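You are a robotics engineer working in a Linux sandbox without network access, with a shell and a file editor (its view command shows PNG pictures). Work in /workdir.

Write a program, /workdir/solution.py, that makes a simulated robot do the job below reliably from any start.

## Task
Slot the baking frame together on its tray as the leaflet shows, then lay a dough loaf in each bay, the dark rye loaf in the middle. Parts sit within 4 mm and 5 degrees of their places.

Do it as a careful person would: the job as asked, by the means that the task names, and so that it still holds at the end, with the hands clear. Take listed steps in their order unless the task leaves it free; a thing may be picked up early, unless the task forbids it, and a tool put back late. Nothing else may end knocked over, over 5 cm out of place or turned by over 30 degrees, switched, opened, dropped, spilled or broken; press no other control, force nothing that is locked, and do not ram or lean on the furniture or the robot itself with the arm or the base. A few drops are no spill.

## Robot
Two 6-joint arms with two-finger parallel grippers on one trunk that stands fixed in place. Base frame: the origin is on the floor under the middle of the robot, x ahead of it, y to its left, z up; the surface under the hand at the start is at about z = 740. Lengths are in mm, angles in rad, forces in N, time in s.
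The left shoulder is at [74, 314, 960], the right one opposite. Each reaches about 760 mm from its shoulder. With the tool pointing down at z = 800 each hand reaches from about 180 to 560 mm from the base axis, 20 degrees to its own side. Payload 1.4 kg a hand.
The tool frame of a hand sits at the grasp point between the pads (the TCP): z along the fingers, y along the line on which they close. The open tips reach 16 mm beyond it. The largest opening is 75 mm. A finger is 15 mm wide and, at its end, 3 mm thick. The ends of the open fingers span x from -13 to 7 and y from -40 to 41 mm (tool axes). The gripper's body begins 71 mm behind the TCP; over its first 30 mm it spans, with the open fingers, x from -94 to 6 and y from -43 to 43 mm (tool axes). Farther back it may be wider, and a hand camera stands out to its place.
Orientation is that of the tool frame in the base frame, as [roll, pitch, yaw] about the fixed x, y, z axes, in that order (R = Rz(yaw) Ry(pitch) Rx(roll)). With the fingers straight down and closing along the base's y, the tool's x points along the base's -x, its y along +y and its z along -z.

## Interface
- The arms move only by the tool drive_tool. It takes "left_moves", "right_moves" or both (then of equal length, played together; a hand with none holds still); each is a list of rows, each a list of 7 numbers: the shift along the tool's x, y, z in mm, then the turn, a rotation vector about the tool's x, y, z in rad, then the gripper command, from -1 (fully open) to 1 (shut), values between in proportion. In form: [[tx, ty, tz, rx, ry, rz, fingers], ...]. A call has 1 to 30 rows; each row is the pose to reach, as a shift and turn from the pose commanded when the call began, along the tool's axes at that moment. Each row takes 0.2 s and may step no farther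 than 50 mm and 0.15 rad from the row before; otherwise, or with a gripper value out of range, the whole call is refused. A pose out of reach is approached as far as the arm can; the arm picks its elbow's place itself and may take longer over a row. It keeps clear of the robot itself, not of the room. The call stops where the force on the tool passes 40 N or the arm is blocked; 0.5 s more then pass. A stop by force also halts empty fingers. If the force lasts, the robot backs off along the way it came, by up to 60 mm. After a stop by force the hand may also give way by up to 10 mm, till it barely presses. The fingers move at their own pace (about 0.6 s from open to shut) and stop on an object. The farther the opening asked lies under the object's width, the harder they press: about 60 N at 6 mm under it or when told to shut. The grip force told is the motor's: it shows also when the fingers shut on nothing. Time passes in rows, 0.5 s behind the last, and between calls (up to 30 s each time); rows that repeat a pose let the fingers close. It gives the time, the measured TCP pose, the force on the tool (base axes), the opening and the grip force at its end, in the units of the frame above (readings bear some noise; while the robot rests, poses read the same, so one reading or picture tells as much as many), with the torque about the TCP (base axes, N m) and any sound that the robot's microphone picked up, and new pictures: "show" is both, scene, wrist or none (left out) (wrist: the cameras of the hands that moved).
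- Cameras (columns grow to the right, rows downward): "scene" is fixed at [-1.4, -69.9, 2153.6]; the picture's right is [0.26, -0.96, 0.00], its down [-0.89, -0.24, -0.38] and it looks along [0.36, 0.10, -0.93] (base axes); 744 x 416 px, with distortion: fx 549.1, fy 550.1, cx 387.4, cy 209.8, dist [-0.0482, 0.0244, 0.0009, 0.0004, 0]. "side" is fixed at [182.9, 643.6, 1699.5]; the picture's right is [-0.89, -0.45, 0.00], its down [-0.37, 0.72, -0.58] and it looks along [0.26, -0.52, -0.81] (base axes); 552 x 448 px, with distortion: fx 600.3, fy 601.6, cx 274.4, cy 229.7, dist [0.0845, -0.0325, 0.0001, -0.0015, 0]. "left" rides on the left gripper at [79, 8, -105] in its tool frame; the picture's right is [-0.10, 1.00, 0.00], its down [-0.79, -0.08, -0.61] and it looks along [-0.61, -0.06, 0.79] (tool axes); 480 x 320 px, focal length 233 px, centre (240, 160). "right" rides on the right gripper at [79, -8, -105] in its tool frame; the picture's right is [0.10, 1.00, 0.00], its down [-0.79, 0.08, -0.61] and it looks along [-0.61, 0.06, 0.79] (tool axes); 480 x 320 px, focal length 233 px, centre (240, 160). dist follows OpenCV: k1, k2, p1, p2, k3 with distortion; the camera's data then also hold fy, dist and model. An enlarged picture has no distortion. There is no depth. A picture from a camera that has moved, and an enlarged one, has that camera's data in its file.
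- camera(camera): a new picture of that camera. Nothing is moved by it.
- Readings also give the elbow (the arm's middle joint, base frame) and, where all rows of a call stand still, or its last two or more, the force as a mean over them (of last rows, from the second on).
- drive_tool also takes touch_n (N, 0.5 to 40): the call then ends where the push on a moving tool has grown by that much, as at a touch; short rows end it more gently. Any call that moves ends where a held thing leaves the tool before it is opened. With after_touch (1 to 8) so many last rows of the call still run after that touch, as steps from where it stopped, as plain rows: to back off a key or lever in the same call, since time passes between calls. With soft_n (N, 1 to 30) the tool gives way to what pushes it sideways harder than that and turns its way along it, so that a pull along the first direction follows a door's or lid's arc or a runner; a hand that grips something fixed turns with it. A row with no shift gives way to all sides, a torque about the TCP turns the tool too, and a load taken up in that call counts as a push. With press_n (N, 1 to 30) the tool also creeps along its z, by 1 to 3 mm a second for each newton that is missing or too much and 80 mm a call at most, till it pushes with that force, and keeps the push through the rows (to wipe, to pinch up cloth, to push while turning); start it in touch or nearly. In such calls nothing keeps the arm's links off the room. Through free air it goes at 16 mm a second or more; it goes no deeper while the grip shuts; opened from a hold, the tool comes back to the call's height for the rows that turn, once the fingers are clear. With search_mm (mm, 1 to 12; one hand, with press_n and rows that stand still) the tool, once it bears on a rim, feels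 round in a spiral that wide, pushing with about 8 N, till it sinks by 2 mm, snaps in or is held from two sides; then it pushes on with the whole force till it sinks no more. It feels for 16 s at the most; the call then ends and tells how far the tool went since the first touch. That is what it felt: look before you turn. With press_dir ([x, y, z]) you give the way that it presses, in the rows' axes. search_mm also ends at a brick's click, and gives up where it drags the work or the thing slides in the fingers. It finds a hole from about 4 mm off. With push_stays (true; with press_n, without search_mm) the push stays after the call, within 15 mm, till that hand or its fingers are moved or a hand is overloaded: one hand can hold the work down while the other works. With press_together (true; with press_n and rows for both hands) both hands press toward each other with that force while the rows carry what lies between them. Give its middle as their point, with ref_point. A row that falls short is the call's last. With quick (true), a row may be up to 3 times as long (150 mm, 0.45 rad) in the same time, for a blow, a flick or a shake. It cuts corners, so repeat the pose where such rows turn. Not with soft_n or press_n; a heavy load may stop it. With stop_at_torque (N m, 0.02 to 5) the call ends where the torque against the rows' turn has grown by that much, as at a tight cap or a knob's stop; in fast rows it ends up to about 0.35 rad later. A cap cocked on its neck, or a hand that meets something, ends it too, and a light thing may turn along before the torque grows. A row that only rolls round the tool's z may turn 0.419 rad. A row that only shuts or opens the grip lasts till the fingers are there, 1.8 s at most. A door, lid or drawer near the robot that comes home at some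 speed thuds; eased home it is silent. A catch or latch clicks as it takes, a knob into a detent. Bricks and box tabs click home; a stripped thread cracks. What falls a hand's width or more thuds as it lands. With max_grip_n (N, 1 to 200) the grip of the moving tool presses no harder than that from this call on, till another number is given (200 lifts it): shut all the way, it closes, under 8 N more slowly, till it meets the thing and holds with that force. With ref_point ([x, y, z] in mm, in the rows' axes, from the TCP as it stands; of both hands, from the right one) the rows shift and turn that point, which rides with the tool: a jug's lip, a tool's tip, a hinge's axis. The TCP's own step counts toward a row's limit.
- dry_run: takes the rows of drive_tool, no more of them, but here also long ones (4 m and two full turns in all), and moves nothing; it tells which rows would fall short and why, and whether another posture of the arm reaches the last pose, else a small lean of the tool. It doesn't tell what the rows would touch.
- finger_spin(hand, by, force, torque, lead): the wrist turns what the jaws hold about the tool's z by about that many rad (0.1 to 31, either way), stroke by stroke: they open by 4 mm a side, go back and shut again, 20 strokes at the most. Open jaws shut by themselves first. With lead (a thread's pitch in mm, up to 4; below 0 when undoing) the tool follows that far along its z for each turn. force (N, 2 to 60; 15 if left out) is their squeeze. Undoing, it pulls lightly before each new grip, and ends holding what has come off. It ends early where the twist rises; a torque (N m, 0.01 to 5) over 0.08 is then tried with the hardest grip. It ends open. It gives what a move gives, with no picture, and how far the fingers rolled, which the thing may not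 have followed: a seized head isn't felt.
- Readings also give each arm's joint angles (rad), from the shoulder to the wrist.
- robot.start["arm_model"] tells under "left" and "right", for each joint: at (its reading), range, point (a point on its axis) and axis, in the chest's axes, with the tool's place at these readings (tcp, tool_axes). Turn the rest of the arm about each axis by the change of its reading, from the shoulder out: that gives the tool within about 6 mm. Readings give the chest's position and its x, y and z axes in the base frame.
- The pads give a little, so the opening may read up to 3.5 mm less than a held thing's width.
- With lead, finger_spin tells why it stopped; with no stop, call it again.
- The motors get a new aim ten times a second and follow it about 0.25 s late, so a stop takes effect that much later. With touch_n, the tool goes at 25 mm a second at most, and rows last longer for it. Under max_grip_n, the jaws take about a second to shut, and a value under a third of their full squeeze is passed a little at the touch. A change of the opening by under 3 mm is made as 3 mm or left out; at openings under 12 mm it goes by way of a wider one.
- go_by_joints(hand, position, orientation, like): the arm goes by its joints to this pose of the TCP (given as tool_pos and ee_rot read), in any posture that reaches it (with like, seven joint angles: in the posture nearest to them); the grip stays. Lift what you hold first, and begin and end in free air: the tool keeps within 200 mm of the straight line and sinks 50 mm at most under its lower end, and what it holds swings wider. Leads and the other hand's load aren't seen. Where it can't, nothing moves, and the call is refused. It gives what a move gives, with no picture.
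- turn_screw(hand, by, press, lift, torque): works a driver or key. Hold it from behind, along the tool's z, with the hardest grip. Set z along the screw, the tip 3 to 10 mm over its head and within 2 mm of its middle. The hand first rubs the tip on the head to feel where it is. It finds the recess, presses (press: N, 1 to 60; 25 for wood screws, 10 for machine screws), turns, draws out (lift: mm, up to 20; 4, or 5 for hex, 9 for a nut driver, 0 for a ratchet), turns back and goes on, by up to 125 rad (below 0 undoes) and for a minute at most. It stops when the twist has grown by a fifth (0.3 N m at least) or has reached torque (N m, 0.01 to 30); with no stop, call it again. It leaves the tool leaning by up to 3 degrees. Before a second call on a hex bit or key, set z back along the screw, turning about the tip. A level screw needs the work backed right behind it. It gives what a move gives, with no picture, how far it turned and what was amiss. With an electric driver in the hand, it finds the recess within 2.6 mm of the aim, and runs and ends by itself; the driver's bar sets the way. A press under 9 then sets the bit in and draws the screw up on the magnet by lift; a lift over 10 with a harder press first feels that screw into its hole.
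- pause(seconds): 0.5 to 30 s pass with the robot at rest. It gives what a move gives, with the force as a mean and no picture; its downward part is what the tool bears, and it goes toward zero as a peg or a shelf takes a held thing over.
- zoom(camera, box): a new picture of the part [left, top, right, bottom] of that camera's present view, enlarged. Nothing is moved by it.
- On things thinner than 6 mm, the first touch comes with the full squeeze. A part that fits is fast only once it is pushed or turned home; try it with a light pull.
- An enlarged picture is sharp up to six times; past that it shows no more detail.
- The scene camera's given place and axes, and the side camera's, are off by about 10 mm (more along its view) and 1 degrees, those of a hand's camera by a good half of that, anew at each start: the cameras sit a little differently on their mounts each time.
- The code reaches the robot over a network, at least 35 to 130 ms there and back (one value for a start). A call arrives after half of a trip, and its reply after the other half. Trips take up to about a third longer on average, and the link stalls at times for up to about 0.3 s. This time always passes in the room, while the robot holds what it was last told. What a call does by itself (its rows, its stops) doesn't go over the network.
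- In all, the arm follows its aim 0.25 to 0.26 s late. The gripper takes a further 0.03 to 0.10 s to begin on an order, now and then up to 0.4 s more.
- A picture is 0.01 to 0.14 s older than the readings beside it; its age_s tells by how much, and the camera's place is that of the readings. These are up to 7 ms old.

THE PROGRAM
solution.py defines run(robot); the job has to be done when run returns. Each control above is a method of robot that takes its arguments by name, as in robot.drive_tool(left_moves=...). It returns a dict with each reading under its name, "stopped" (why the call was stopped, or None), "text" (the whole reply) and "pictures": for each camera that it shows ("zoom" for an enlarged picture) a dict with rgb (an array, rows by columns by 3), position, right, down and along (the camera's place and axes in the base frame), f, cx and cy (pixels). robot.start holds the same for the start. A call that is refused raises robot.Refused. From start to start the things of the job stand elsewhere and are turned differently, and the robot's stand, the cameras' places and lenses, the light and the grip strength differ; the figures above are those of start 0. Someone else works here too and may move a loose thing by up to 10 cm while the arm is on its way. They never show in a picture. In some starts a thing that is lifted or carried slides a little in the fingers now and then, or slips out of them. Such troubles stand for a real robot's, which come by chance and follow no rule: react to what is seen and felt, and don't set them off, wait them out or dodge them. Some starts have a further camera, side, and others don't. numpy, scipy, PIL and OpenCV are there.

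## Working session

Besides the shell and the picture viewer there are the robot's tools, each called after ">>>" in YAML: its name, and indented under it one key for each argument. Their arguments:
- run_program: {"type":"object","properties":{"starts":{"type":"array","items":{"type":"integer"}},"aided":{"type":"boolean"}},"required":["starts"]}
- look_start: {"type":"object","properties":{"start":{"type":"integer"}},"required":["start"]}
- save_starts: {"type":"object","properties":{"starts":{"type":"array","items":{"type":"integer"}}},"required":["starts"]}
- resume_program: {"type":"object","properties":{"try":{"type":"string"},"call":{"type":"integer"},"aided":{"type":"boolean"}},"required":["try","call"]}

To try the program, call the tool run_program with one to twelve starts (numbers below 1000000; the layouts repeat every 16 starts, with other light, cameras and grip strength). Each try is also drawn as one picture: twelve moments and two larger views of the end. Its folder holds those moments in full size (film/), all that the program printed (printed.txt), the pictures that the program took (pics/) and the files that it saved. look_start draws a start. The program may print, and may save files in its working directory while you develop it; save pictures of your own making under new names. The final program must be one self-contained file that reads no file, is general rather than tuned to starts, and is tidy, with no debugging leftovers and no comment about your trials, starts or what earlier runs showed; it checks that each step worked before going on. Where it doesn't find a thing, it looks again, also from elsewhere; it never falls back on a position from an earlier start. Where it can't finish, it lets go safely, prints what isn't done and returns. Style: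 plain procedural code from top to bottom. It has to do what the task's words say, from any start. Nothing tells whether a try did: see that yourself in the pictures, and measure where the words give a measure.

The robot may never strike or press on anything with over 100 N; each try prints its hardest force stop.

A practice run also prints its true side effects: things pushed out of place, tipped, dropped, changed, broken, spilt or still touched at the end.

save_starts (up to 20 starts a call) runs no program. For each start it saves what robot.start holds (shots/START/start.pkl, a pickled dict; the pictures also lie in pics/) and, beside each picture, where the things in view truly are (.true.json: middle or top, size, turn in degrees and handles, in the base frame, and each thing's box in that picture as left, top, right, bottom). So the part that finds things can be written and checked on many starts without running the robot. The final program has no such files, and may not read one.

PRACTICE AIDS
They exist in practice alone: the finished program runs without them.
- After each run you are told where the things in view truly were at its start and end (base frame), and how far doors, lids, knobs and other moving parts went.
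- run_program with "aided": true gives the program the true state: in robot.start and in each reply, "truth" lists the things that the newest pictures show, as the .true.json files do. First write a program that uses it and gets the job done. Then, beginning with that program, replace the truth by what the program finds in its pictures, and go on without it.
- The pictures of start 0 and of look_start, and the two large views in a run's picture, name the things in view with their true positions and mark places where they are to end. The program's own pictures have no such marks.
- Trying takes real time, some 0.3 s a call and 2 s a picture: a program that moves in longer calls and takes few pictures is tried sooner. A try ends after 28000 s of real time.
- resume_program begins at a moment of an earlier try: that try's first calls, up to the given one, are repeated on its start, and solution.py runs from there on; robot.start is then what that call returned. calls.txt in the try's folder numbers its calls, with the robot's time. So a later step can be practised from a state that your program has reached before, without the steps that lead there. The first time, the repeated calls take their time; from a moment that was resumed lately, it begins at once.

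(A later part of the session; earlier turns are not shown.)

>>> run_program:
  starts: [1,12]
  aided: true

```text
start 1: the program ran to its end; ended at 698 s after 457 calls; force stops 0; side effects: none; picture: runs/011_start1/film.png
truly, at the start (base frame, mm): frame baking tray middle [383.0, -108.0, 748.0], turned 87.0 degrees; long frame side middle [520.0, -115.0, 767.0], turned -93.0 degrees; long frame side middle [574.0, -4.0, 767.0], turned -92.0 degrees; frame cross board middle [338.0, 110.0, 767.0], turned -3.0 degrees; frame cross board middle [522.0, 191.0, 767.0], turned 3.0 degrees; frame cross board middle [405.0, 241.0, 767.0], turned -4.0 degrees; frame cross board middle [452.0, 332.0, 767.0], turned 26.0 degrees; rye dough loaf middle [285.0, -390.0, 765.0], turned 112.0 degrees; white dough loaf middle [482.0, -369.0, 771.0], turned -120.0 degrees; white dough loaf middle [626.0, -378.0, 765.0], turned 159.0 degrees; floured loaf board middle [454.0, -412.0, 746.0], turned -82.0 degrees
truly, at the end (base frame, mm): frame baking tray middle [383.0, -108.0, 748.0], turned 87.0 degrees; long frame side middle [446.0, -112.0, 771.0], turned -94.0 degrees; long frame side middle [320.0, -103.0, 771.0], turned -94.0 degrees; frame cross board middle [374.0, -239.0, 771.0], turned -4.0 degrees; frame cross board middle [386.0, -64.0, 771.0], turned -4.0 degrees; frame cross board middle [380.0, -152.0, 771.0], turned -4.0 degrees; frame cross board middle [392.0, 24.0, 772.0], turned -4.0 degrees; rye dough loaf middle [382.0, -104.0, 763.0], turned 175.0 degrees; white dough loaf middle [387.0, -20.0, 763.0], turned 176.0 degrees; white dough loaf middle [626.0, -378.0, 765.0], turned 159.0 degrees; floured loaf board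 middle [454.0, -412.0, 746.0], turned -82.0 degrees
calls 457 real 670

start 12: the program ran to its end; ended at 790 s after 524 calls; force stops 0; side effects: none; picture: runs/011_start12/film.png
truly, at the start (base frame, mm): frame baking tray middle [478.0, -84.0, 748.0], turned -97.0 degrees; long frame side middle [646.0, -115.0, 767.0], turned -95.0 degrees; long frame side middle [690.0, -92.0, 767.0], turned -90.0 degrees; frame cross board middle [544.0, 129.0, 767.0], turned -2.0 degrees; frame cross board middle [565.0, 178.0, 767.0], turned 2.0 degrees; frame cross board middle [604.0, 248.0, 767.0], turned -5.0 degrees; frame cross board middle [513.0, 339.0, 767.0], turned 25.0 degrees; rye dough loaf middle [392.0, -478.0, 765.0], turned -80.0 degrees; white dough loaf middle [456.0, -341.0, 771.0], turned -77.0 degrees; white dough loaf middle [694.0, -362.0, 767.0], turned -107.0 degrees; floured loaf board middle [541.0, -398.0, 746.0], turned -84.0 degrees
truly, at the end (base frame, mm): frame baking tray middle [478.0, -84.0, 748.0], turned -97.0 degrees; long frame side middle [542.0, -91.0, 771.0], turned -96.0 degrees; long frame side middle [415.0, -77.0, 771.0], turned -96.0 degrees; frame cross board middle [464.0, -216.0, 772.0], turned -6.0 degrees; frame cross board middle [483.0, -41.0, 772.0], turned -6.0 degrees; frame cross board middle [473.0, -128.0, 772.0], turned -6.0 degrees; frame cross board middle [493.0, 46.0, 772.0], turned -6.0 degrees; rye dough loaf middle [481.0, -81.0, 763.0], turned -10.0 degrees; white dough loaf middle [488.0, 2.0, 763.0], turned -6.0 degrees; white dough loaf middle [697.0, -364.0, 766.0], turned -103.0 degrees
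calls 524 real 835
```

```bash
cd /workdir && ls runs && wc -l dev/p*.py dev/dbg.py
```

```text
002_start1
003_start0
004_start0
005_start0
007_start0
007_start5
008_start1
008_start11
008_start12
008_start18
008_start25
008_start29
008_start3
008_start31
008_start4
008_start5003
008_start6
008_start8
009_start10
010_start10
011_start1
011_start12
  205 dev/p1.py
  237 dev/p2.py
  149 dev/p3.py
  167 dev/p4.py
  326 dev/p5.py
  116 dev/p6.py
  251 dev/p7.py
   57 dev/dbg.py
 1508 total
```

```bash
cd /workdir && cat dev/p1.py dev/p2.py
```

```text
"""Slots the baking frame together on its tray and lays a loaf in each bay.

Edge models of the tray, the boards, the loaves and the fingers are fitted to the pictures. That tells
where the things are, where each hand truly is, and how a part lies in the fingers. Units: mm and rad.
"""
import itertools

import cv2
import numpy as np
from scipy.spatial.transform import Rotation

SIDE = {"left": 1, "right": -1}
DEG = np.pi / 180
UP = np.array([0.0, 0.0, 1.0])
TABLE = 740.0
WORK_MIDDLE = np.array([440.0, 0.0, TABLE])
TRAY_SIZE = (334.0, 197.0, 16.0)
TRAY_FLOOR = 4.0
LOAF_SIZE = (98.0, 52.0, 38.0)
PLANK_HEIGHT = 12.0
THICK, HEIGHT = 12.0, 55.0
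LENGTH = {"long": 312.0, "cross": 175.0}
SLOTS = {"long": (-132.0, -44.0, 44.0, 132.0), "cross": (-63.5, 63.5)}
SLOT_WIDTH, SLOT_DEPTH, LEAD_WIDTH, LEAD_DEPTH = 13.0, 28.0, 2.5, 5.0
LOAVES = ("rye", "white")
OPEN = 75.0


# ---------------------------------------------------------------- frames

def turn(vector):
    return cv2.Rodrigues(np.asarray(vector, float))[0]


def turn_vector(R):
    return Rotation.from_matrix(R).as_rotvec()


def frame(place=(0, 0, 0), R=np.eye(3)):
    T = np.eye(4)
    T[:3, :3], T[:3, 3] = R, place
    return T


def upright(x, y, z, yaw):
    return frame((x, y, z), turn(UP * yaw))


def inverse(T):
    return frame(-T[:3, :3].T @ T[:3, 3], T[:3, :3].T)


def apply(T, points):
    return np.asarray(points, float) @ T[:3, :3].T + T[:3, 3]


def nudge(T, step):
    """T after a shift and a turn along its own axes."""
    return T @ frame(step[:3], turn(step[3:]))


def step_between(A, B):
    D = inverse(A) @ B
    return np.r_[D[:3, 3], turn_vector(D[:3, :3])]


def yaw_of(T):
    return np.arctan2(T[1, 0], T[0, 0])


def unit(v):
    return v / np.maximum(np.linalg.norm(v, axis=-1, keepdims=True), 1e-9)


def spread(shift, angle):
    """Covariance of a pose from its deviations in mm and degrees, one for all axes or one each."""
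    return np.diag(np.r_[np.ones(3) * shift, np.ones(3) * angle * DEG] ** 2)


def node(T, cov, parent=None, **more):
    """A pose that pictures can correct: a thing, a camera or a hand. T is relative to the parent."""
    return dict(T=T, cov=cov, parent=parent, **more)


def lineage(n):
    return [] if n is None else [n] + lineage(n["parent"])


def placed(n):
    return n["T"] if n["parent"] is None else placed(n["parent"]) @ n["T"]


# ---------------------------------------------------------------- shapes

def box(xs, ys, zs):
    return np.array(list(itertools.product(xs, ys, zs)), float)


def faces_of(blocks):
    """The six outward planes (normal, offset) of each eight-cornered block."""
    blocks = np.asarray(blocks, float).reshape(-1, 8, 3)
    quads = blocks[:, [[0, 1, 3, 2], [4, 5, 7, 6], [0, 1, 5, 4], [2, 3, 7, 6], [0, 2, 6, 4], [1, 3, 7, 5]]]
    normals = unit(np.cross(quads[:, :, 2] - quads[:, :, 0], quads[:, :, 3] - quads[:, :, 1]))
    normals *= np.sign(np.sum(normals * (quads.mean(2) - blocks.mean(1)[:, None]), 2))[..., None]
    return normals, np.einsum("bfk,bck->bfc", normals, blocks).max(2)


def edge_samples(edges, spacing=3.0):
    """Rows of (point, direction, the normals of both faces) along the edges (start, end, normal, normal)."""
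    rows = []
    for a, b, first, second in np.array(edges, float):
        count = max(1, round(np.linalg.norm(b - a) / spacing) - 1)
        rows += [(a + (b - a) * (k + 1) / (count + 1), unit(b - a), first, second) for k in range(count)]
    return np.array(rows)


def board_shape(kind):
    """A standing board along x, with its origin under its middle; a cross board has its slots below."""
    half, w, t = LENGTH[kind] / 2, SLOT_WIDTH / 2, THICK / 2
    outline = [(half, 0), (-half, 0), (-half, HEIGHT)]
    for x in SLOTS[kind]:
        flank = [(w + LEAD_WIDTH, HEIGHT), (w, HEIGHT - LEAD_DEPTH), (w, HEIGHT - SLOT_DEPTH)]
        outline += [(x - a, z) for a, z in flank] + [(x + a, z) for a, z in flank[::-1]]
    outline = np.array([(x, 0, z) for x, z in outline + [(half, HEIGHT)]], float)
    cuts = [-half] + [x + s * w for x in SLOTS[kind] for s in (-1, 1)] + [half]
    blocks = np.array([box((-half, half), (-t, t), (0, HEIGHT - SLOT_DEPTH))]
                      + [box(xs, (-t, t), (HEIGHT - SLOT_DEPTH, HEIGHT)) for xs in zip(cuts[::2], cuts[1::2])])
    if kind == "cross":
        outline, blocks = outline[::-1] * (1, 1, -1) + UP * HEIGHT, blocks * (1, 1, -1) + UP * HEIGHT
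    side = np.array([0.0, 1.0, 0.0])
    following = np.roll(outline, -1, 0)
    normals = unit(np.cross(following - outline, side))
    edges = []
    for a, b, normal, before in zip(outline, following, normals, np.roll(normals, 1, 0)):
        edges += [(a + s * t * side, b + s * t * side, normal, s * side) for s in (-1, 1)]
        if before @ (b - a) < 0:
            edges.append((a - t * side, a + t * side, normal, before))
    return dict(edges=edge_samples(edges), blocks=blocks, colour="wood", size=np.array([2 * half, THICK, HEIGHT]))


def tray_shape():
    a, b, h = TRAY_SIZE[0] / 2, TRAY_SIZE[1] / 2, TRAY_SIZE[2]
    arc = np.linspace(0, np.pi / 2, 4)
    hull = [(sx * (a - 8 + r * np.cos(t)), sy * (b - 8 + r * np.sin(t)), z) for sx in (-1, 1) for sy in (-1, 1)
            for t in arc for r, z in ((0.5, 0), (4.2, 1), (7, 3.8), (8, 7.5), (8, h - 1.5), (7, h))]
    blocks = [box((3 - a, a - 3), (3 - b, b - 3), (2, TRAY_FLOOR - 1))]
    for s in (-1, 1):
        blocks += [box((s * (a - 4), s * (a - 2)), (4 - b, b - 4), (3, h)),
                   box((4 - a, a - 4), (s * (b - 4), s * (b - 2)), (3, h))]
    return dict(hull=np.array(hull), blocks=np.array(blocks), colour="dark", size=np.array(TRAY_SIZE), trust=0.4)


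def loaf_shape(colour, p=2.6, q=2.5):
    """A rounded loaf along x, with its origin under its middle."""
    around, up = np.meshgrid(np.arange(48) * np.pi / 24, np.linspace(-1.4, 1.4, 21))
    rays = np.stack([np.cos(around) * np.cos(up), np.sin(around) * np.cos(up), np.sin(up)], -1).reshape(-1, 3)
    x, y, z = abs(rays.T)
    half = np.array(LOAF_SIZE) / 2
    hull = rays / (((x ** p + y ** p) ** (q / p) + z ** q) ** (1 / q))[:, None] * half + UP * half[2]
    return dict(hull=hull, blocks=np.array([box((-34, 34), (-17, 17), (7, 31))]), colour=colour, size=2 * half, trust=0.35)


def outline_samples(line, eye, spacing=3.0):
    """Edge samples along a line that shows as an outline from the eye, with the thing on its left."""
    travel = np.r_[0, np.cumsum(np.linalg.norm(np.cross(np.diff(line, axis=0), unit(eye - line[1:])), axis=1))]
    stops = np.arange(spacing / 2, travel[-1] - 1, spacing)
    points, before, after = (np.stack([np.interp(stops + d, travel, c) for c in line.T], 1) for d in (0, -1, 1))
    sight = unit(eye - points)
    outward = unit(np.cross(after - before, sight))
    return np.stack([points, np.cross(sight, outward), unit(outward + sight), unit(outward - sight)], 1)


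def hull_outline(hull, eye):
    back = unit(eye - np.clip(eye, hull.min(0), hull.max(0)) + 1e-6)
    right = np.linalg.svd(back[None])[2][1]
    flat = (hull - eye) @ np.array([right, np.cross(back, right)]).T / np.maximum((eye - hull) @ back, 1)[:, None]
    rim = cv2.convexHull((1000 * flat).astype(np.float32), returnPoints=False)[:, 0]
    return outline_samples(hull[np.r_[rim, rim[0]]], eye)


def finger_shape(side, camera_side):
    """The finger on one side of the tool's y, in the tool's axes from its pad. The camera's side carries a rack."""
    line = [(-43, 0.2, -36.1), (-8.3, 0.1, 15), (4.6, 0, 15.7), (5.7, 2.5, 15.4), (5.7, 7.4, -11.7), (6, 13.7, -27.3),
            (6.2, 23, -50)]
    if side == camera_side:
        line += [(3.8, 24.6, -57.3), (3.6, 24.9, -68.8), (-7.8, 25.4, -68.5)]
    else:
        line += [(7.1, 24.7, -61.8), (-13.9, 24.3, -62.1)]
    edges = outline_samples((np.array(line) * (1, side, 1))[::-side], np.array([79.0, -30.0 * side, -105.0]), 2.0)
    return dict(edges=edges, blocks=np.zeros((0, 8, 3)), colour="dark")


def gripper_blocks(width):
    """Nine blocks that enclose the fingers and the palm, and one for the motor, in the tool's axes."""
    sections = [(16, -8, 2.5), (-12, -27, 7.5), (-27, -37, 14), (-50, -55, 23), (-71, -92, 26)]
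    fingers = [[(6 if front else back, side * (width / 2 + thick * outer), z)
                for front in (0, 1) for outer in (0, 1) for z, back, thick in pair]
               for side in (-1, 1) for pair in zip(sections, sections[1:])]
    return np.array(fingers + [box((-94, 7), (-48, 48), (-101, -63)), box((-80, -8), (-36, 36), (-200, -101))])


SHAPES = {"long": board_shape("long"), "cross": board_shape("cross"), "tray": tray_shape(),
          "white": loaf_shape("white"), "rye": loaf_shape("rye")}
HAND_CAMERA = box((62, 98), (-24, 24), (-124, -88))
BEAM = box((-80, 160), (-420, 420), (-127, -67))


# ---------------------------------------------------------------- pictures

def colour_cast(pictures):
    """Gains that make the pale table top grey in these pictures of one camera."""
    table = box(np.arange(250, 720, 8), np.arange(-480, 480, 8), (TABLE,))
    samples = []
    for picture in pictures:
        view = make_view(picture, node(camera_pose(picture), None, gains=np.ones(3)))
        pixels, depth = project(view, table)
        samples.append(read_pixels(view["image"], pixels)[in_picture(view, pixels) & (depth > 25)] + 1)
    samples = np.vstack(samples + [np.full((1, 3), 250.0)])
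    samples = samples[samples.max(1) < 254]
    samples = samples[samples.min(1) >= np.percentile(samples.min(1), 65)]
    return np.median(samples.mean(1, keepdims=True) / samples, 0)


def camera_pose(picture):
    axes = np.array([picture["right"], picture["down"], picture["along"]]).T
    return frame(picture["position"], Rotation.from_matrix(axes).as_matrix())


def make_view(picture, camera, screens=()):
    """A picture with the node of its camera, and the robot's own blocks that may hide things in it."""
    image = cv2.GaussianBlur(picture["rgb"].astype(np.float32), (0, 0), 0.7) * camera["gains"].astype(np.float32)
    return dict(image=image, camera=camera, f=picture["f"], screens=list(screens),
                centre=np.array([picture["cx"], picture["cy"]]) - 0.5)


def project(view, points):
    P = apply(inverse(placed(view["camera"])), points)
    return P[..., :2] / np.maximum(P[..., 2:], 1.0) * view["f"] + view["centre"], P[..., 2]


def in_picture(view, pixels, margin=4):
    size = np.array(view["image"].shape[1::-1])
    return np.all((pixels >= margin) & (pixels <= size - 1 - margin), -1)


def read_pixels(image, pixels):
    grid = np.ascontiguousarray(pixels.reshape(pixels.shape[0], -1, 2), np.float32)
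    values = cv2.remap(image, grid, None, cv2.INTER_LINEAR, borderMode=cv2.BORDER_REPLICATE)
    return values.reshape(pixels.shape[:-1] + image.shape[2:])


def ramp(x, zero, one):
    return np.clip((x - zero) / (one - zero), 0, 1)


def warmth(rgb):
    return np.log((rgb[..., 0] + 12) / (rgb[..., 2] + 12))


def yellowness(rgb):
    return np.log((rgb[..., 1] + 12) ** 2 / ((rgb[..., 0] + 12) * (rgb[..., 2] + 12)))


def brightness(rgb):
    return np.log(rgb[..., 0] + rgb[..., 1] + rgb[..., 2] + 30)


def likeness(colour, rgb):
    """Grows by about one from the surroundings to a thing of that colour."""
    if colour == "dark":
        return -brightness(rgb) - 0.5 * ramp(warmth(rgb), 0.15, 0.5)
    if colour == "white":
        return ramp(yellowness(rgb), 0.02, 0.08) * ramp(warmth(rgb), 0.56, 0.4) + 0.5 * (brightness(rgb) - 6)
    if colour == "rye":
        return ramp(warmth(rgb), 0.15, 0.42) * ramp(yellowness(rgb), 0.1, 0.04) * 1.3 * np.log(270 / (rgb[..., 0] + 12))
    return ramp(warmth(rgb), 0.15, 0.5)


def hidden(points, eye, blocks):
    """Which points have one of the blocks between them and the eye."""
    result = np.zeros(len(points), bool)
    rays = eye - points
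    for block, normals, offsets in zip(blocks, *faces_of(blocks)):
        middle = block.mean(0)
        near = np.linalg.norm(np.cross(unit(rays), eye - middle), axis=1) < np.linalg.norm(block - middle, axis=1).max()
        which = np.flatnonzero(near & ~result)
        rate = rays[which] @ normals.T + 1e-9
        cut = (offsets - points[which] @ normals.T) / rate
        result[which] = np.where(rate < 0, cut, 0).max(1, initial=0) < np.where(rate > 0, cut, 1).min(1, initial=1)
    return result


def blocks_of(things):
    return [b for thing in things for b in apply(placed(thing), thing["shape"]["blocks"])]


def visible_edges(view, thing, blocks):
    """Edge samples of a thing in a view: points on it, their outward image normals, and which are outline."""
    T, eye = placed(thing), placed(view["camera"])[:3, 3]
    local_eye = apply(inverse(T), eye)
    shape = thing["shape"]
    points, along, first, second = (shape["edges"] if "edges" in shape else hull_outline(shape["hull"], local_eye)).swapaxes(0, 1)
    sight = unit(local_eye - points)
    facing = np.stack([np.sum(first * sight, 1), np.sum(second * sight, 1)])
    outline = facing.min(0) < 0.03
    pixels, depth = project(view, apply(T, points))
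    keep = (facing.max(0) > 0) & (depth > 25) & in_picture(view, pixels)
    if shape["colour"] != "wood":
        keep &= facing.min(0) <= 0
    else:
        keep &= (facing.min(0) <= 0) | (facing.min(0) > 0.12)
    keep[keep] = ~hidden(apply(T, (points + 0.4 * (first + second) + 1.5 * sight)[keep]), eye, blocks)
    tangent = project(view, apply(T, points + along))[0] - pixels
    normals = unit(tangent[:, ::-1] * (1, -1))
    outward = project(view, apply(T, points + 0.5 * (first + second)))[0] - pixels
    normals *= np.where(np.sum(normals * outward, 1) < 0, -1, 1)[:, None]
    weight = np.minimum(1, np.linalg.norm(tangent, axis=1) / 2)
    worth = weight * (3 - 2 * abs(along[:, 0]) if shape["colour"] == "wood" else 1)
    slack = np.clip(0.7 * view["f"] / np.linalg.norm(local_eye), 1, 2) if "hull" in shape else 1
    return dict(view=view, thing=thing, points=points[keep], normals=normals[keep], outline=outline[keep],
                weight=weight[keep] * shape.get("trust", 1), worth=worth[keep], slack=slack)


def sightings(views, things, others):
    """The edges of the things in each of the views; the others only hide them."""
    blocks = blocks_of(things + others)
    found = [visible_edges(v, t, np.array(blocks + v["screens"]).reshape(-1, 8, 3)) for v in views for t in things]
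    return [s for s in found if len(s["points"]) >= 3]


def pixel_rates(seen, free):
    """Pixels of the edge samples, and how they move with a nudge of each free node."""
    view = seen["view"]
    X = apply(placed(seen["thing"]), seen["points"])
    pixels, depth = project(view, X)
    axes = placed(view["camera"])[:3, :3].T
    rate = (view["f"] * axes[:2] - (pixels - view["centre"])[..., None] * axes[2]) / np.maximum(depth, 1)[:, None, None]
    J = np.zeros((len(X), 2, 6 * len(free)))
    for k, n in enumerate(free):
        sign = any(n is m for m in lineage(seen["thing"])) - any(n is m for m in lineage(view["camera"]))
        if sign:
            T = placed(n)
            J[..., 6 * k:6 * k + 3] = sign * rate @ T[:3, :3]
            J[..., 6 * k + 3:6 * k + 6] = sign * np.cross((X - T[:3, 3])[:, None], rate) @ T[:3, :3]
    return pixels, J


def match_edges(seen, pixels, reach):
    """For each sample, how far along its normal the picture's edge lies, and how clear that edge is."""
    normals, colour = seen["normals"], seen["thing"]["shape"]["colour"]
    steps = np.arange(-reach - 3, reach + 3.1, 0.5)
    line = pixels[:, None] + normals[:, None] * steps[:, None]
    tangent = (normals[:, ::-1] * (1, -1))[:, None]
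    profile = sum(read_pixels(seen["view"]["image"], line + k * tangent) for k in (-1.5, 0, 1.5)) / 3
    slope = np.linalg.norm(profile[:, 6:-4] - profile[:, 4:-6], axis=2) / (profile[:, 5:-5].mean((1, 2))[:, None] + 40)
    like = likeness(colour, profile)
    inside, outside = like[:, 1:-11], like[:, 11:-1]
    gate = ramp(inside - outside, 0.1, 0.4) * seen["outline"][:, None]
    if colour != "dark":
        gate = np.maximum(gate, 0.4 * ramp(np.where(seen["outline"][:, None], inside, np.minimum(inside, outside)), 0.5, 0.8))
    before, here, after = slope[:, :-2], slope[:, 1:-1], slope[:, 2:]
    clear = gate * ramp(here, 0.025, 0.09) * ((here >= before) & (here > after))
    best = np.argmax(clear * np.sqrt(here) * np.exp(-0.7 * (steps[6:-6] / reach) ** 2), 1)
    before, here, after, clear = (a[np.arange(len(best)), best] for a in (before, here, after, clear))
    return steps[6:-6][best] + 0.25 * np.clip((after - before) / np.maximum(2 * here - before - after, 1e-6), -1, 1), clear


def joint_cov(free):
    cov = np.zeros((6 * len(free), 6 * len(free)))
    for k, n in enumerate(free):
        cov[6 * k:6 * k + 6, 6 * k:6 * k + 6] = n["cov"]
    return cov


def coarse_fit(views, things, others, free, offset):
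    """Searches the free nodes' uncertainty for the poses whose outlines best part the colours."""
    rng = np.random.default_rng(0)
    root = np.linalg.cholesky(joint_cov(free))
    terms = []
    for seen in sightings(views, things, others):
        pixels, J = pixel_rates(seen, free)
        pick = np.flatnonzero(seen["outline"])
        pick = pick[::1 + len(pick) // 60]
        if len(pick) and J.any():
            like = likeness(seen["thing"]["shape"]["colour"], seen["view"]["image"]).astype(np.float32)
            weight = seen["worth"][pick] * np.sqrt(seen["outline"].sum() / len(pick))
            terms.append((like, pixels[pick], seen["normals"][pick], J[pick] @ root, weight))
    centre = -np.linalg.solve(root, offset)
    best = np.stack([centre, 0 * centre])
    for count, width, gap in ((3000, 1.3, 6), (1200, 0.5, 5), (900, 0.25, 3.5), (700, 0.12, 2.5), (500, 0.05, 2)):
        trials = np.vstack([best, best[rng.integers(len(best), size=count)] + width * rng.normal(size=(count, len(root)))])
        score = -0.5 * np.sum((trials - centre) ** 2, 1)
        for like, pixels, normals, J, weight in terms:
            moved = pixels + (trials @ J.reshape(-1, len(root)).T).reshape(len(trials), -1, 2)
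            drop = read_pixels(like, moved - gap * normals) - read_pixels(like, moved + gap * normals)
            score += np.clip(drop, -0.3, 0.8) @ weight
        best = trials[np.argsort(-score)[:count // 60]]
    return root @ best[0]


def fit(views, things, free, others=(), coarse=(), reaches=(5, 4, 3, 2, 2)):
    """Moves the free nodes so that the things' edges lie on the pictures' edges.

    Things and views get "shown" and "found": how much outline should be seen, and how much of it was.
    A thing's "matched" is the share that was found in its best view.
    Returns the covariance of the free nodes.
    """
    others, priors = list(others), [n["T"] for n in free]
    for _ in range(2 if coarse else 0):
        offset = np.concatenate([step_between(T, n["T"]) for c in coarse for T, n in zip(priors, free) if n is c])
        for n, step in zip(coarse, coarse_fit(views, things, others, coarse, offset).reshape(-1, 6)):
            n["T"] = nudge(n["T"], step)
    prior_info = np.linalg.inv(joint_cov(free))
    info = prior_info
    for reach in reaches:
        matches = []
        for seen in sightings(views, things, others):
            pixels = pixel_rates(seen, [])[0]
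            shift, clear = match_edges(seen, pixels, round(reach * seen["slack"]))
            matches.append((seen, pixels + seen["normals"] * shift[:, None], clear))
        for _ in range(3):
            info = prior_info.copy()
            pull = -prior_info @ np.array([step_between(T, n["T"]) for T, n in zip(priors, free)]).ravel()
            for seen, target, clear in matches:
                pixels, J = pixel_rates(seen, free)
                seen["miss"] = np.sum((target - pixels) * seen["normals"], 1)
                rows = np.einsum("nk,nkd->nd", seen["normals"], J)
                weight = seen["weight"] * clear ** 2 / (1 + (seen["miss"] / (0.35 * reach * seen["slack"])) ** 2) ** 1.5
                info += rows.T @ (rows * weight[:, None])
                pull += rows.T @ (weight * seen["miss"])
            for n, step in zip(free, np.linalg.solve(info, pull).reshape(-1, 6)):
                n["T"] = nudge(n["T"], step)
    for item in things + views:
        item.update(shown=0.0, found=0.0, matched=0.0)
    for seen, _, clear in matches:
        thing, weight = seen["thing"], seen["worth"] * seen["outline"]
        found = weight @ ((clear > 0.2) & (abs(seen["miss"]) < 1.5 * seen["slack"]))
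        thing["matched"] = max(thing["matched"], found / (weight.sum() + 5))
        for item in (thing, seen["view"]):
            item.update(shown=item["shown"] + weight.sum(), found=item["found"] + found)
    DEBUG(views, matches)  #DEV
    return np.linalg.inv(info)
```

```bash
cd /workdir && cat dev/p3.py dev/p4.py
```

```text
# ---------------------------------------------------------------- arm kinematics

JOINTS = [0, 1, 3, 4, 5, 6]
SQUARE = np.array([0, 0, 1, 1, 1, 0]) * np.pi / 2
AXES = np.eye(3)[[2, 1, 1, 1, 0, 2]]
DEAD_BAND = np.array([5.0, 21.0, 15.0, 10.0, 12.0, 9.5]) * 1e-3
SAG = np.array([0.0, -4.0, 0.0, 0.0, 0.0, 0.0]) * 1e-3
STEP_SCATTER = np.array([1.0, 3.5, 4.0, 1.6, 1.6, 2.0]) * 1e-3
TOOL_DOWN = np.diag([-1.0, 1.0, -1.0])


def about(axis, point, angle):
    R = turn(axis * angle)
    return frame(point - R @ point, R)


def arm_geometry(start, hand):
    """The arm in its square posture (upper arm up, forearm ahead, tool down), from which its angles are counted."""
    model = start["arm_model"][hand]
    T, points, signs = np.eye(4), [], []
    for j, square, usual in zip(JOINTS, SQUARE, AXES):
        axis, point = unit(np.array(model["axis"][j], float)), np.array(model["point"][j], float)
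        points.append(apply(T, point))
        signs.append(np.sign(usual @ T[:3, :3] @ axis))
        T = T @ about(axis, point, square - model["at"][j])
    points, signs = np.array(points), np.array(signs)
    limits = np.sort((np.array(model["range"])[JOINTS] - SQUARE[:, None]) * signs[:, None], 1)
    chest = frame(start["chest position"], Rotation.from_matrix(np.array(start["chest axes"]).T).as_matrix())
    return dict(hand=hand, points=points, signs=signs, limits=limits, chest=chest,
                square_tool=frame(apply(T, model["tcp"]), TOOL_DOWN))


def links(arm, angles):
    """The tool's pose, and a point and the direction of each joint's axis."""
    T, points, axes = arm["chest"], [], []
    for axis, point, angle in zip(AXES, arm["points"], angles):
        points.append(apply(T, point))
        axes.append(T[:3, :3] @ axis)
        T = T @ about(axis, point, angle)
    return T @ arm["square_tool"], np.array(points), np.array(axes)


def joint_rates(T, points, axes):
    """How the tool shifts and turns, in its own axes, with a turn about each axis."""
    return np.vstack([(np.cross(axes, T[:3, 3] - points) @ T[:3, :3]).T, (axes @ T[:3, :3]).T])


def solve_angles(arm, poses):
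    """Joint angles for one or many tool poses, and the room left to a joint's limit or a stretched elbow."""
    T = inverse(arm["chest"]) @ poses
    base, shoulder, elbow, wrist, swivel, roll = arm["points"]
    centre = apply(inverse(arm["square_tool"]), (roll[0], roll[1], swivel[2]))
    W = T[..., :3, :3] @ centre + T[..., :3, 3] - base
    swing = np.arctan2(W[..., 1], W[..., 0])
    ahead = np.stack([np.cos(swing), np.sin(swing), 0 * swing], -1)
    aside = np.cross(UP, ahead)
    x, y, z = (T[..., :3, k] for k in range(3))
    pitch = np.arctan2(-np.sum(z * ahead, -1), -z[..., 2])
    sway = np.arcsin(np.clip(np.sum(z * aside, -1), -1, 1))
    spin = np.arctan2(-np.sum(x * aside, -1), np.sum(y * aside, -1))
    drop = wrist[2] - swivel[2]
    out = np.hypot(W[..., 0], W[..., 1]) + drop * np.sin(pitch) - (shoulder - base)[0]
    high = W[..., 2] + drop * np.cos(pitch) - (shoulder - base)[2]
    upper, fore = np.linalg.norm(elbow - shoulder), np.linalg.norm(wrist - elbow)
    stretch = (out ** 2 + high ** 2 - upper ** 2 - fore ** 2) / (2 * upper * fore)
    bend = np.arccos(np.clip(stretch, -1, 1))
    lift = np.arctan2(out, high) - np.arctan2(fore * np.sin(bend), upper + fore * np.cos(bend))
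    fold = bend - np.arctan2(*(wrist - elbow)[[0, 2]])
    angles = np.stack([swing, lift, fold, pitch - lift - fold, sway, spin], -1)
    room = np.minimum(angles - arm["limits"][:, 0], arm["limits"][:, 1] - angles).min(-1)
    return angles, np.minimum(room, 0.5 * (bend - 0.3) - np.maximum(stretch - 1, 0))


def read_angles(arm, reply):
    """The joint readings, refined by the finer reading of the tool's place."""
    angles = (np.array(reply[arm["hand"] + "_joint angles"])[JOINTS] - SQUARE) * arm["signs"]
    T, points, axes = links(arm, angles)
    J = np.cross(axes, T[:3, 3] - points).T
    return angles + J.T @ np.linalg.solve(J @ J.T + 150.0 ** 2 * np.eye(3), reply[arm["hand"] + "_tool_pos"] - T[:3, 3])


# ---------------------------------------------------------------- where the hand truly is

# The arm's errors: its stand (shift, turn), the tool (shift, turn), joint offsets, give under load, backlash.
ERROR_SPREAD = np.r_[[12, 12, 6], [0.012] * 3, [1] * 3, [0.004] * 3, [0.02] * 6, [0.001] * 3, [0.015] * 3, 0.0015]
TOOL_ERROR = slice(6, 12)


def error_rates(arm, angles):
    """The tool's pose as read at these angles, and how each of the arm's errors shifts and turns it."""
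    T, points, axes = links(arm, angles)
    J = joint_rates(T, points, axes)
    weights = [(1, 10, points[1:3].mean(0)), (2, 10, points[2:4].mean(0)), (3, 4, points[4]), (5, 9, apply(T, (-35, 0, -110)))]
    load = [sum(w * np.cross(UP, at - points[j]) @ axes[j] for k, w, at in weights if k >= j) / 1000 for j in range(6)]
    stand = np.hstack([np.eye(6)[:, :3] @ T[:3, :3].T, joint_rates(T, np.tile(WORK_MIDDLE, (3, 1)), np.eye(3))])
    return T, np.hstack([stand, np.eye(6), J, J * load, J @ arm["way"][:, None]])


def true_pose(arm, angles):
    T, rates = error_rates(arm, angles)
    return nudge(T, rates @ arm["error"])


def angles_for(arm, pose):
    """The joint readings at which the tool truly has this pose, and the room left to the arm's limits."""
    angles, room = solve_angles(arm, pose)
    for _ in range(3):
        angles, room = solve_angles(arm, pose @ inverse(nudge(np.eye(4), error_rates(arm, angles)[1] @ arm["error"])))
    return angles, room


def expect_tool(arm):
    """Sets the tool's node to what the readings and the errors learnt so far tell."""
    rates = error_rates(arm, arm["angles"])[1]
    arm["tool"].update(T=true_pose(arm, arm["angles"]), cov=rates @ arm["error_cov"] @ rates.T + spread(0.25, 0.06))


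def learn_errors(arm, seen_cov):
    """Takes the tool's node, as the pictures corrected it, into the arm's errors."""
    rates = error_rates(arm, arm["angles"])[1]
    gain = arm["error_cov"] @ rates.T @ np.linalg.inv(arm["tool"]["cov"])
    arm["error"] = arm["error"] + gain @ step_between(true_pose(arm, arm["angles"]), arm["tool"]["T"])
    arm["error_cov"] = arm["error_cov"] + gain @ (seen_cov - arm["tool"]["cov"]) @ gain.T


def make_arm(start, hand):
    arm = arm_geometry(start, hand)
    angles, picture = read_angles(arm, start), start["pictures"][hand]
    tool = node(links(arm, angles)[0], None)
    camera = node(inverse(tool["T"]) @ camera_pose(picture), spread((4, 4, 8), 0.35), tool, gains=colour_cast([picture]))
    arm.update(angles=angles, command=angles, anchored=False, way=np.zeros(6), band=DEAD_BAND, sag=SAG, opening=OPEN,
               width=start[hand + "_grip_width"], error=0 * ERROR_SPREAD, error_cov=np.diag(ERROR_SPREAD ** 2),
               tool=tool, camera=camera, held=None)
    return arm


def arm_blocks(arm):
    """Blocks that enclose the gripper, its camera and the arm's links."""
    blocks = list(apply(arm["tool"]["T"], np.vstack([gripper_blocks(arm["width"]), [HAND_CAMERA]])))
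    _, points, axes = links(arm, arm["angles"])
    points = points + arm["error"][:3]
    rod = apply(arm["tool"]["T"], [(80, 0, -115), (-20, 0, -140)])
    for a, b, r in ((*points[0:2], 40), (*points[1:3], 45), (*points[2:4], 55), (*points[3:5], 45), (*rod, 10)):
        along = unit(b - a)
        across = unit(np.cross(along, axes[1] + 0.01))
        blocks.append(a + box((-r, np.linalg.norm(b - a) + r), (-r, r), (-r, r)) @ [along, across, np.cross(along, across)])
    return blocks


# ---------------------------------------------------------------- arm motion

CLEAR = TABLE + TRAY_FLOOR + HEIGHT + 16


def raised(T, height):
    return frame(UP * height) @ T


def tool_pose(x, y, z, heading, tilt=0.0, lean=0.0):
    """The tool pointing down, its camera behind; tilt swings the tips ahead, lean to the left."""
    return frame((x, y, z), turn(UP * heading) @ turn((lean, 0, 0)) @ turn((0, -tilt, 0)) @ TOOL_DOWN)


def take_readings(arm, reply):
    angles = read_angles(arm, reply)
    arm["error_cov"][TOOL_ERROR, TOOL_ERROR] += spread(0.4, 0.08) * min(1, 0.1 + 3 * abs(angles - arm["angles"]).max())
    arm["way"] = np.where(abs(angles - arm["angles"]) > 0.002, np.sign(angles - arm["angles"]), arm["way"])
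    arm.update(angles=angles, width=reply[arm["hand"] + "_grip_width"])
    expect_tool(arm)
    NOTE(arm, reply)  #DEV


def anchor(world, arm):
    """Commands the pose that the arm has, so that the rows which follow start from a known command."""
    T = links(arm, arm["angles"])[0]
    try:
        reply = world["robot"].go_by_joints(hand=arm["hand"], position=T[:3, 3].tolist(),
                                            orientation=Rotation.from_matrix(T[:3, :3]).as_euler("xyz").tolist(),
                                            like=np.insert(arm["angles"] * arm["signs"] + SQUARE, 2, 0).tolist())
    except world["robot"].Refused:
        return
    arm.update(command=arm["angles"], anchored=True)
    take_readings(arm, reply)


def send(world, arm, commands, **options):
    """Drives through a list of joint commands. Tells whether the arm went through all of them."""
    rows = [arm["command"]]
    for command in commands:
        step = step_between(links(arm, rows[-1])[0], links(arm, command)[0])
        count = 1 + int(max(np.linalg.norm(step[:3]) / 40, np.linalg.norm(step[3:]) / 0.12))
        rows += list(np.linspace(rows[-1], command, count + 1)[1:])
    for first in range(1, len(rows), 30):
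        origin, batch = links(arm, arm["command"])[0], rows[first:first + 30]
        moves = [[*step_between(origin, links(arm, c)[0]).tolist(), float(1 - 2 * arm["opening"] / OPEN)] for c in batch]
        reply = world["robot"].drive_tool(**{arm["hand"] + "_moves": moves}, **options)
        arm["command"] = batch[-1]
        take_readings(arm, reply)
        if reply["stopped"] or abs(arm["command"] - arm["angles"]).max() > 0.12:
            arm.update(command=arm["angles"], anchored=False)
            return False
    return True


def follow(world, arm, path, free=True):
    """Goes through a list of joint angles, each joint commanded ahead by what its friction holds back."""
    first = last = arm["angles"]
    way, commands = np.zeros(6), []
    for angles in path:
        way = np.where(abs(angles - last) > 1e-4, np.sign(angles - last), way)
        if not commands:
            commands.append(last + arm["sag"] + 0.8 * way * arm["band"])
        commands.append(angles + arm["sag"] + way * arm["band"])
        last = angles
    commands = np.clip(commands + commands[-1:] * 2, arm["limits"][:, 0] + 0.005, arm["limits"][:, 1] - 0.005)
    done = send(world, arm, commands)
    if done and free:
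        short = np.clip(last - arm["angles"], -0.01, 0.01)
        short *= np.where(abs(arm["angles"] - first) < 0.002, 0.5, 0.25)
        arm["band"] = np.clip(arm["band"] + short * way, 0.4 * DEAD_BAND, 1.8 * DEAD_BAND)
        arm["sag"] = np.clip(arm["sag"] + short * abs(way), SAG - DEAD_BAND, SAG + DEAD_BAND)
    return done


def eased(length, pace):
    """Shares of a way of that length, row by row, with a gentle start and end."""
    t = np.linspace(0, 1, 2 + int(1.5 * length / pace))[1:]
    return t * t * (3 - 2 * t)


def slide(world, arm, pose, pace=12, free=True):
    """Moves the tool to the pose in a straight line."""
    start = true_pose(arm, arm["angles"])
    step = step_between(start, pose)
    length = max(np.linalg.norm(step[:3]), 250 * np.linalg.norm(step[3:]))
    return follow(world, arm, [angles_for(arm, nudge(start, share * step))[0] for share in eased(length, pace)], free)


def key_points(arm):
    """In the tool's axes, the corners of what it holds, or else of its fingertips."""
    if arm["held"]:
        return corners(arm["held"], arm["held"]["T"])
    return box((-20, 7), (-arm["opening"] / 2, arm["opening"] / 2), (-10, 16))


def miss(arm, pose, upward=0.3):
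    """How far the key points are from where this pose has them; upward is the weight of their height."""
    points = key_points(arm)
    return np.linalg.norm((apply(pose, points) - apply(arm["tool"]["T"], points)) * (1, 1, upward), axis=1).max()


def settle(world, arm, pose, within, upward=0.3, tries=7, free=True):
    """Nudges joints until the readings put the tool at the pose. The big joints move in jerks, so they are spared."""
    choices = np.array(list(itertools.product((0, 1), repeat=6)))[1:]
    for attempt in range(tries):
        expect_tool(arm)
        if miss(arm, pose, upward) < within * (1 + 0.12 * attempt):
            return
        T, points, axes = links(arm, arm["angles"])
        keys = key_points(arm)
        rates = (np.cross(axes, apply(T, keys)[:, None] - points) * (1, 1, upward)).swapaxes(1, 2).reshape(-1, 6)
        wanted = ((apply(pose, keys) - apply(arm["tool"]["T"], keys)) * (1, 1, upward)).ravel()
        steps = np.array([np.linalg.solve((rates * c).T @ (rates * c) + 900 * np.eye(6), (rates * c).T @ wanted) for c in choices])
        costs = np.sum((steps @ rates.T - wanted) ** 2, 1) + choices @ np.sum((rates * STEP_SCATTER) ** 2, 0)
        if not follow(world, arm, [arm["angles"] + steps[costs.argmin()]], free):
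            return


def keep_clear(arm, pose):
    """The pose, moved so that the hand and its load pass over the work and in front of the robot's beam."""
    points = np.vstack([key_points(arm), gripper_blocks(arm["width"]).reshape(-1, 3), HAND_CAMERA])
    pose = raised(pose, max(0, CLEAR - apply(pose, points)[:, 2].min()))
    x, y, z = apply(inverse(arm["chest"]) @ frame(-arm["error"][:3]) @ pose, points).T
    front, end, top = BEAM.max(0)
    push = (front + 18 - x) * ramp(abs(y), end + 45, end + 15) * ramp(z, top + 45, top + 15)
    return frame((max(0, push.max()), 0, 0)) @ pose


def travel(world, arm, pose, opening=None):
    """Rises clear of the work and goes across to the pose, or to above it, with the fingers taking a new opening."""
    start, pose = keep_clear(arm, true_pose(arm, arm["angles"])), keep_clear(arm, pose)
    if miss(arm, start, 1) > 6:
        slide(world, arm, start, free=False)
    arm["opening"] = opening or arm["opening"]
    for _ in range(3):
        if not arm["anchored"]:
            anchor(world, arm)
        first, last = arm["angles"], angles_for(arm, pose)[0]
        start = true_pose(arm, first)
        path = []
        for share in eased(max(np.linalg.norm(pose[:3, 3] - start[:3, 3]), 250 * abs(last - first).max()), 32):
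            plain = first + share * (last - first)
            T = true_pose(arm, plain)
            T[:3, 3] = start[:3, 3] + share * (pose[:3, 3] - start[:3, 3])
            angles, room = angles_for(arm, keep_clear(arm, T))
            path.append(angles if room > 0 else angles_for(arm, keep_clear(arm, true_pose(arm, plain)))[0])
        if follow(world, arm, path):
            return True
        if arm["held"]:
            break
    return False


def set_fingers(world, arm, opening, **options):
    arm["opening"] = opening
    send(world, arm, [arm["command"]] * 7, **options)


def park(world, arm):
    """Takes the arm aside, out of the other arm's way and of the fixed cameras' view."""
    side = SIDE[arm["hand"]]
    pose = tool_pose(170, side * 540, TABLE + 230, side * 40 * DEG)
    if miss(arm, pose) > 40:
        travel(world, arm, pose)
```

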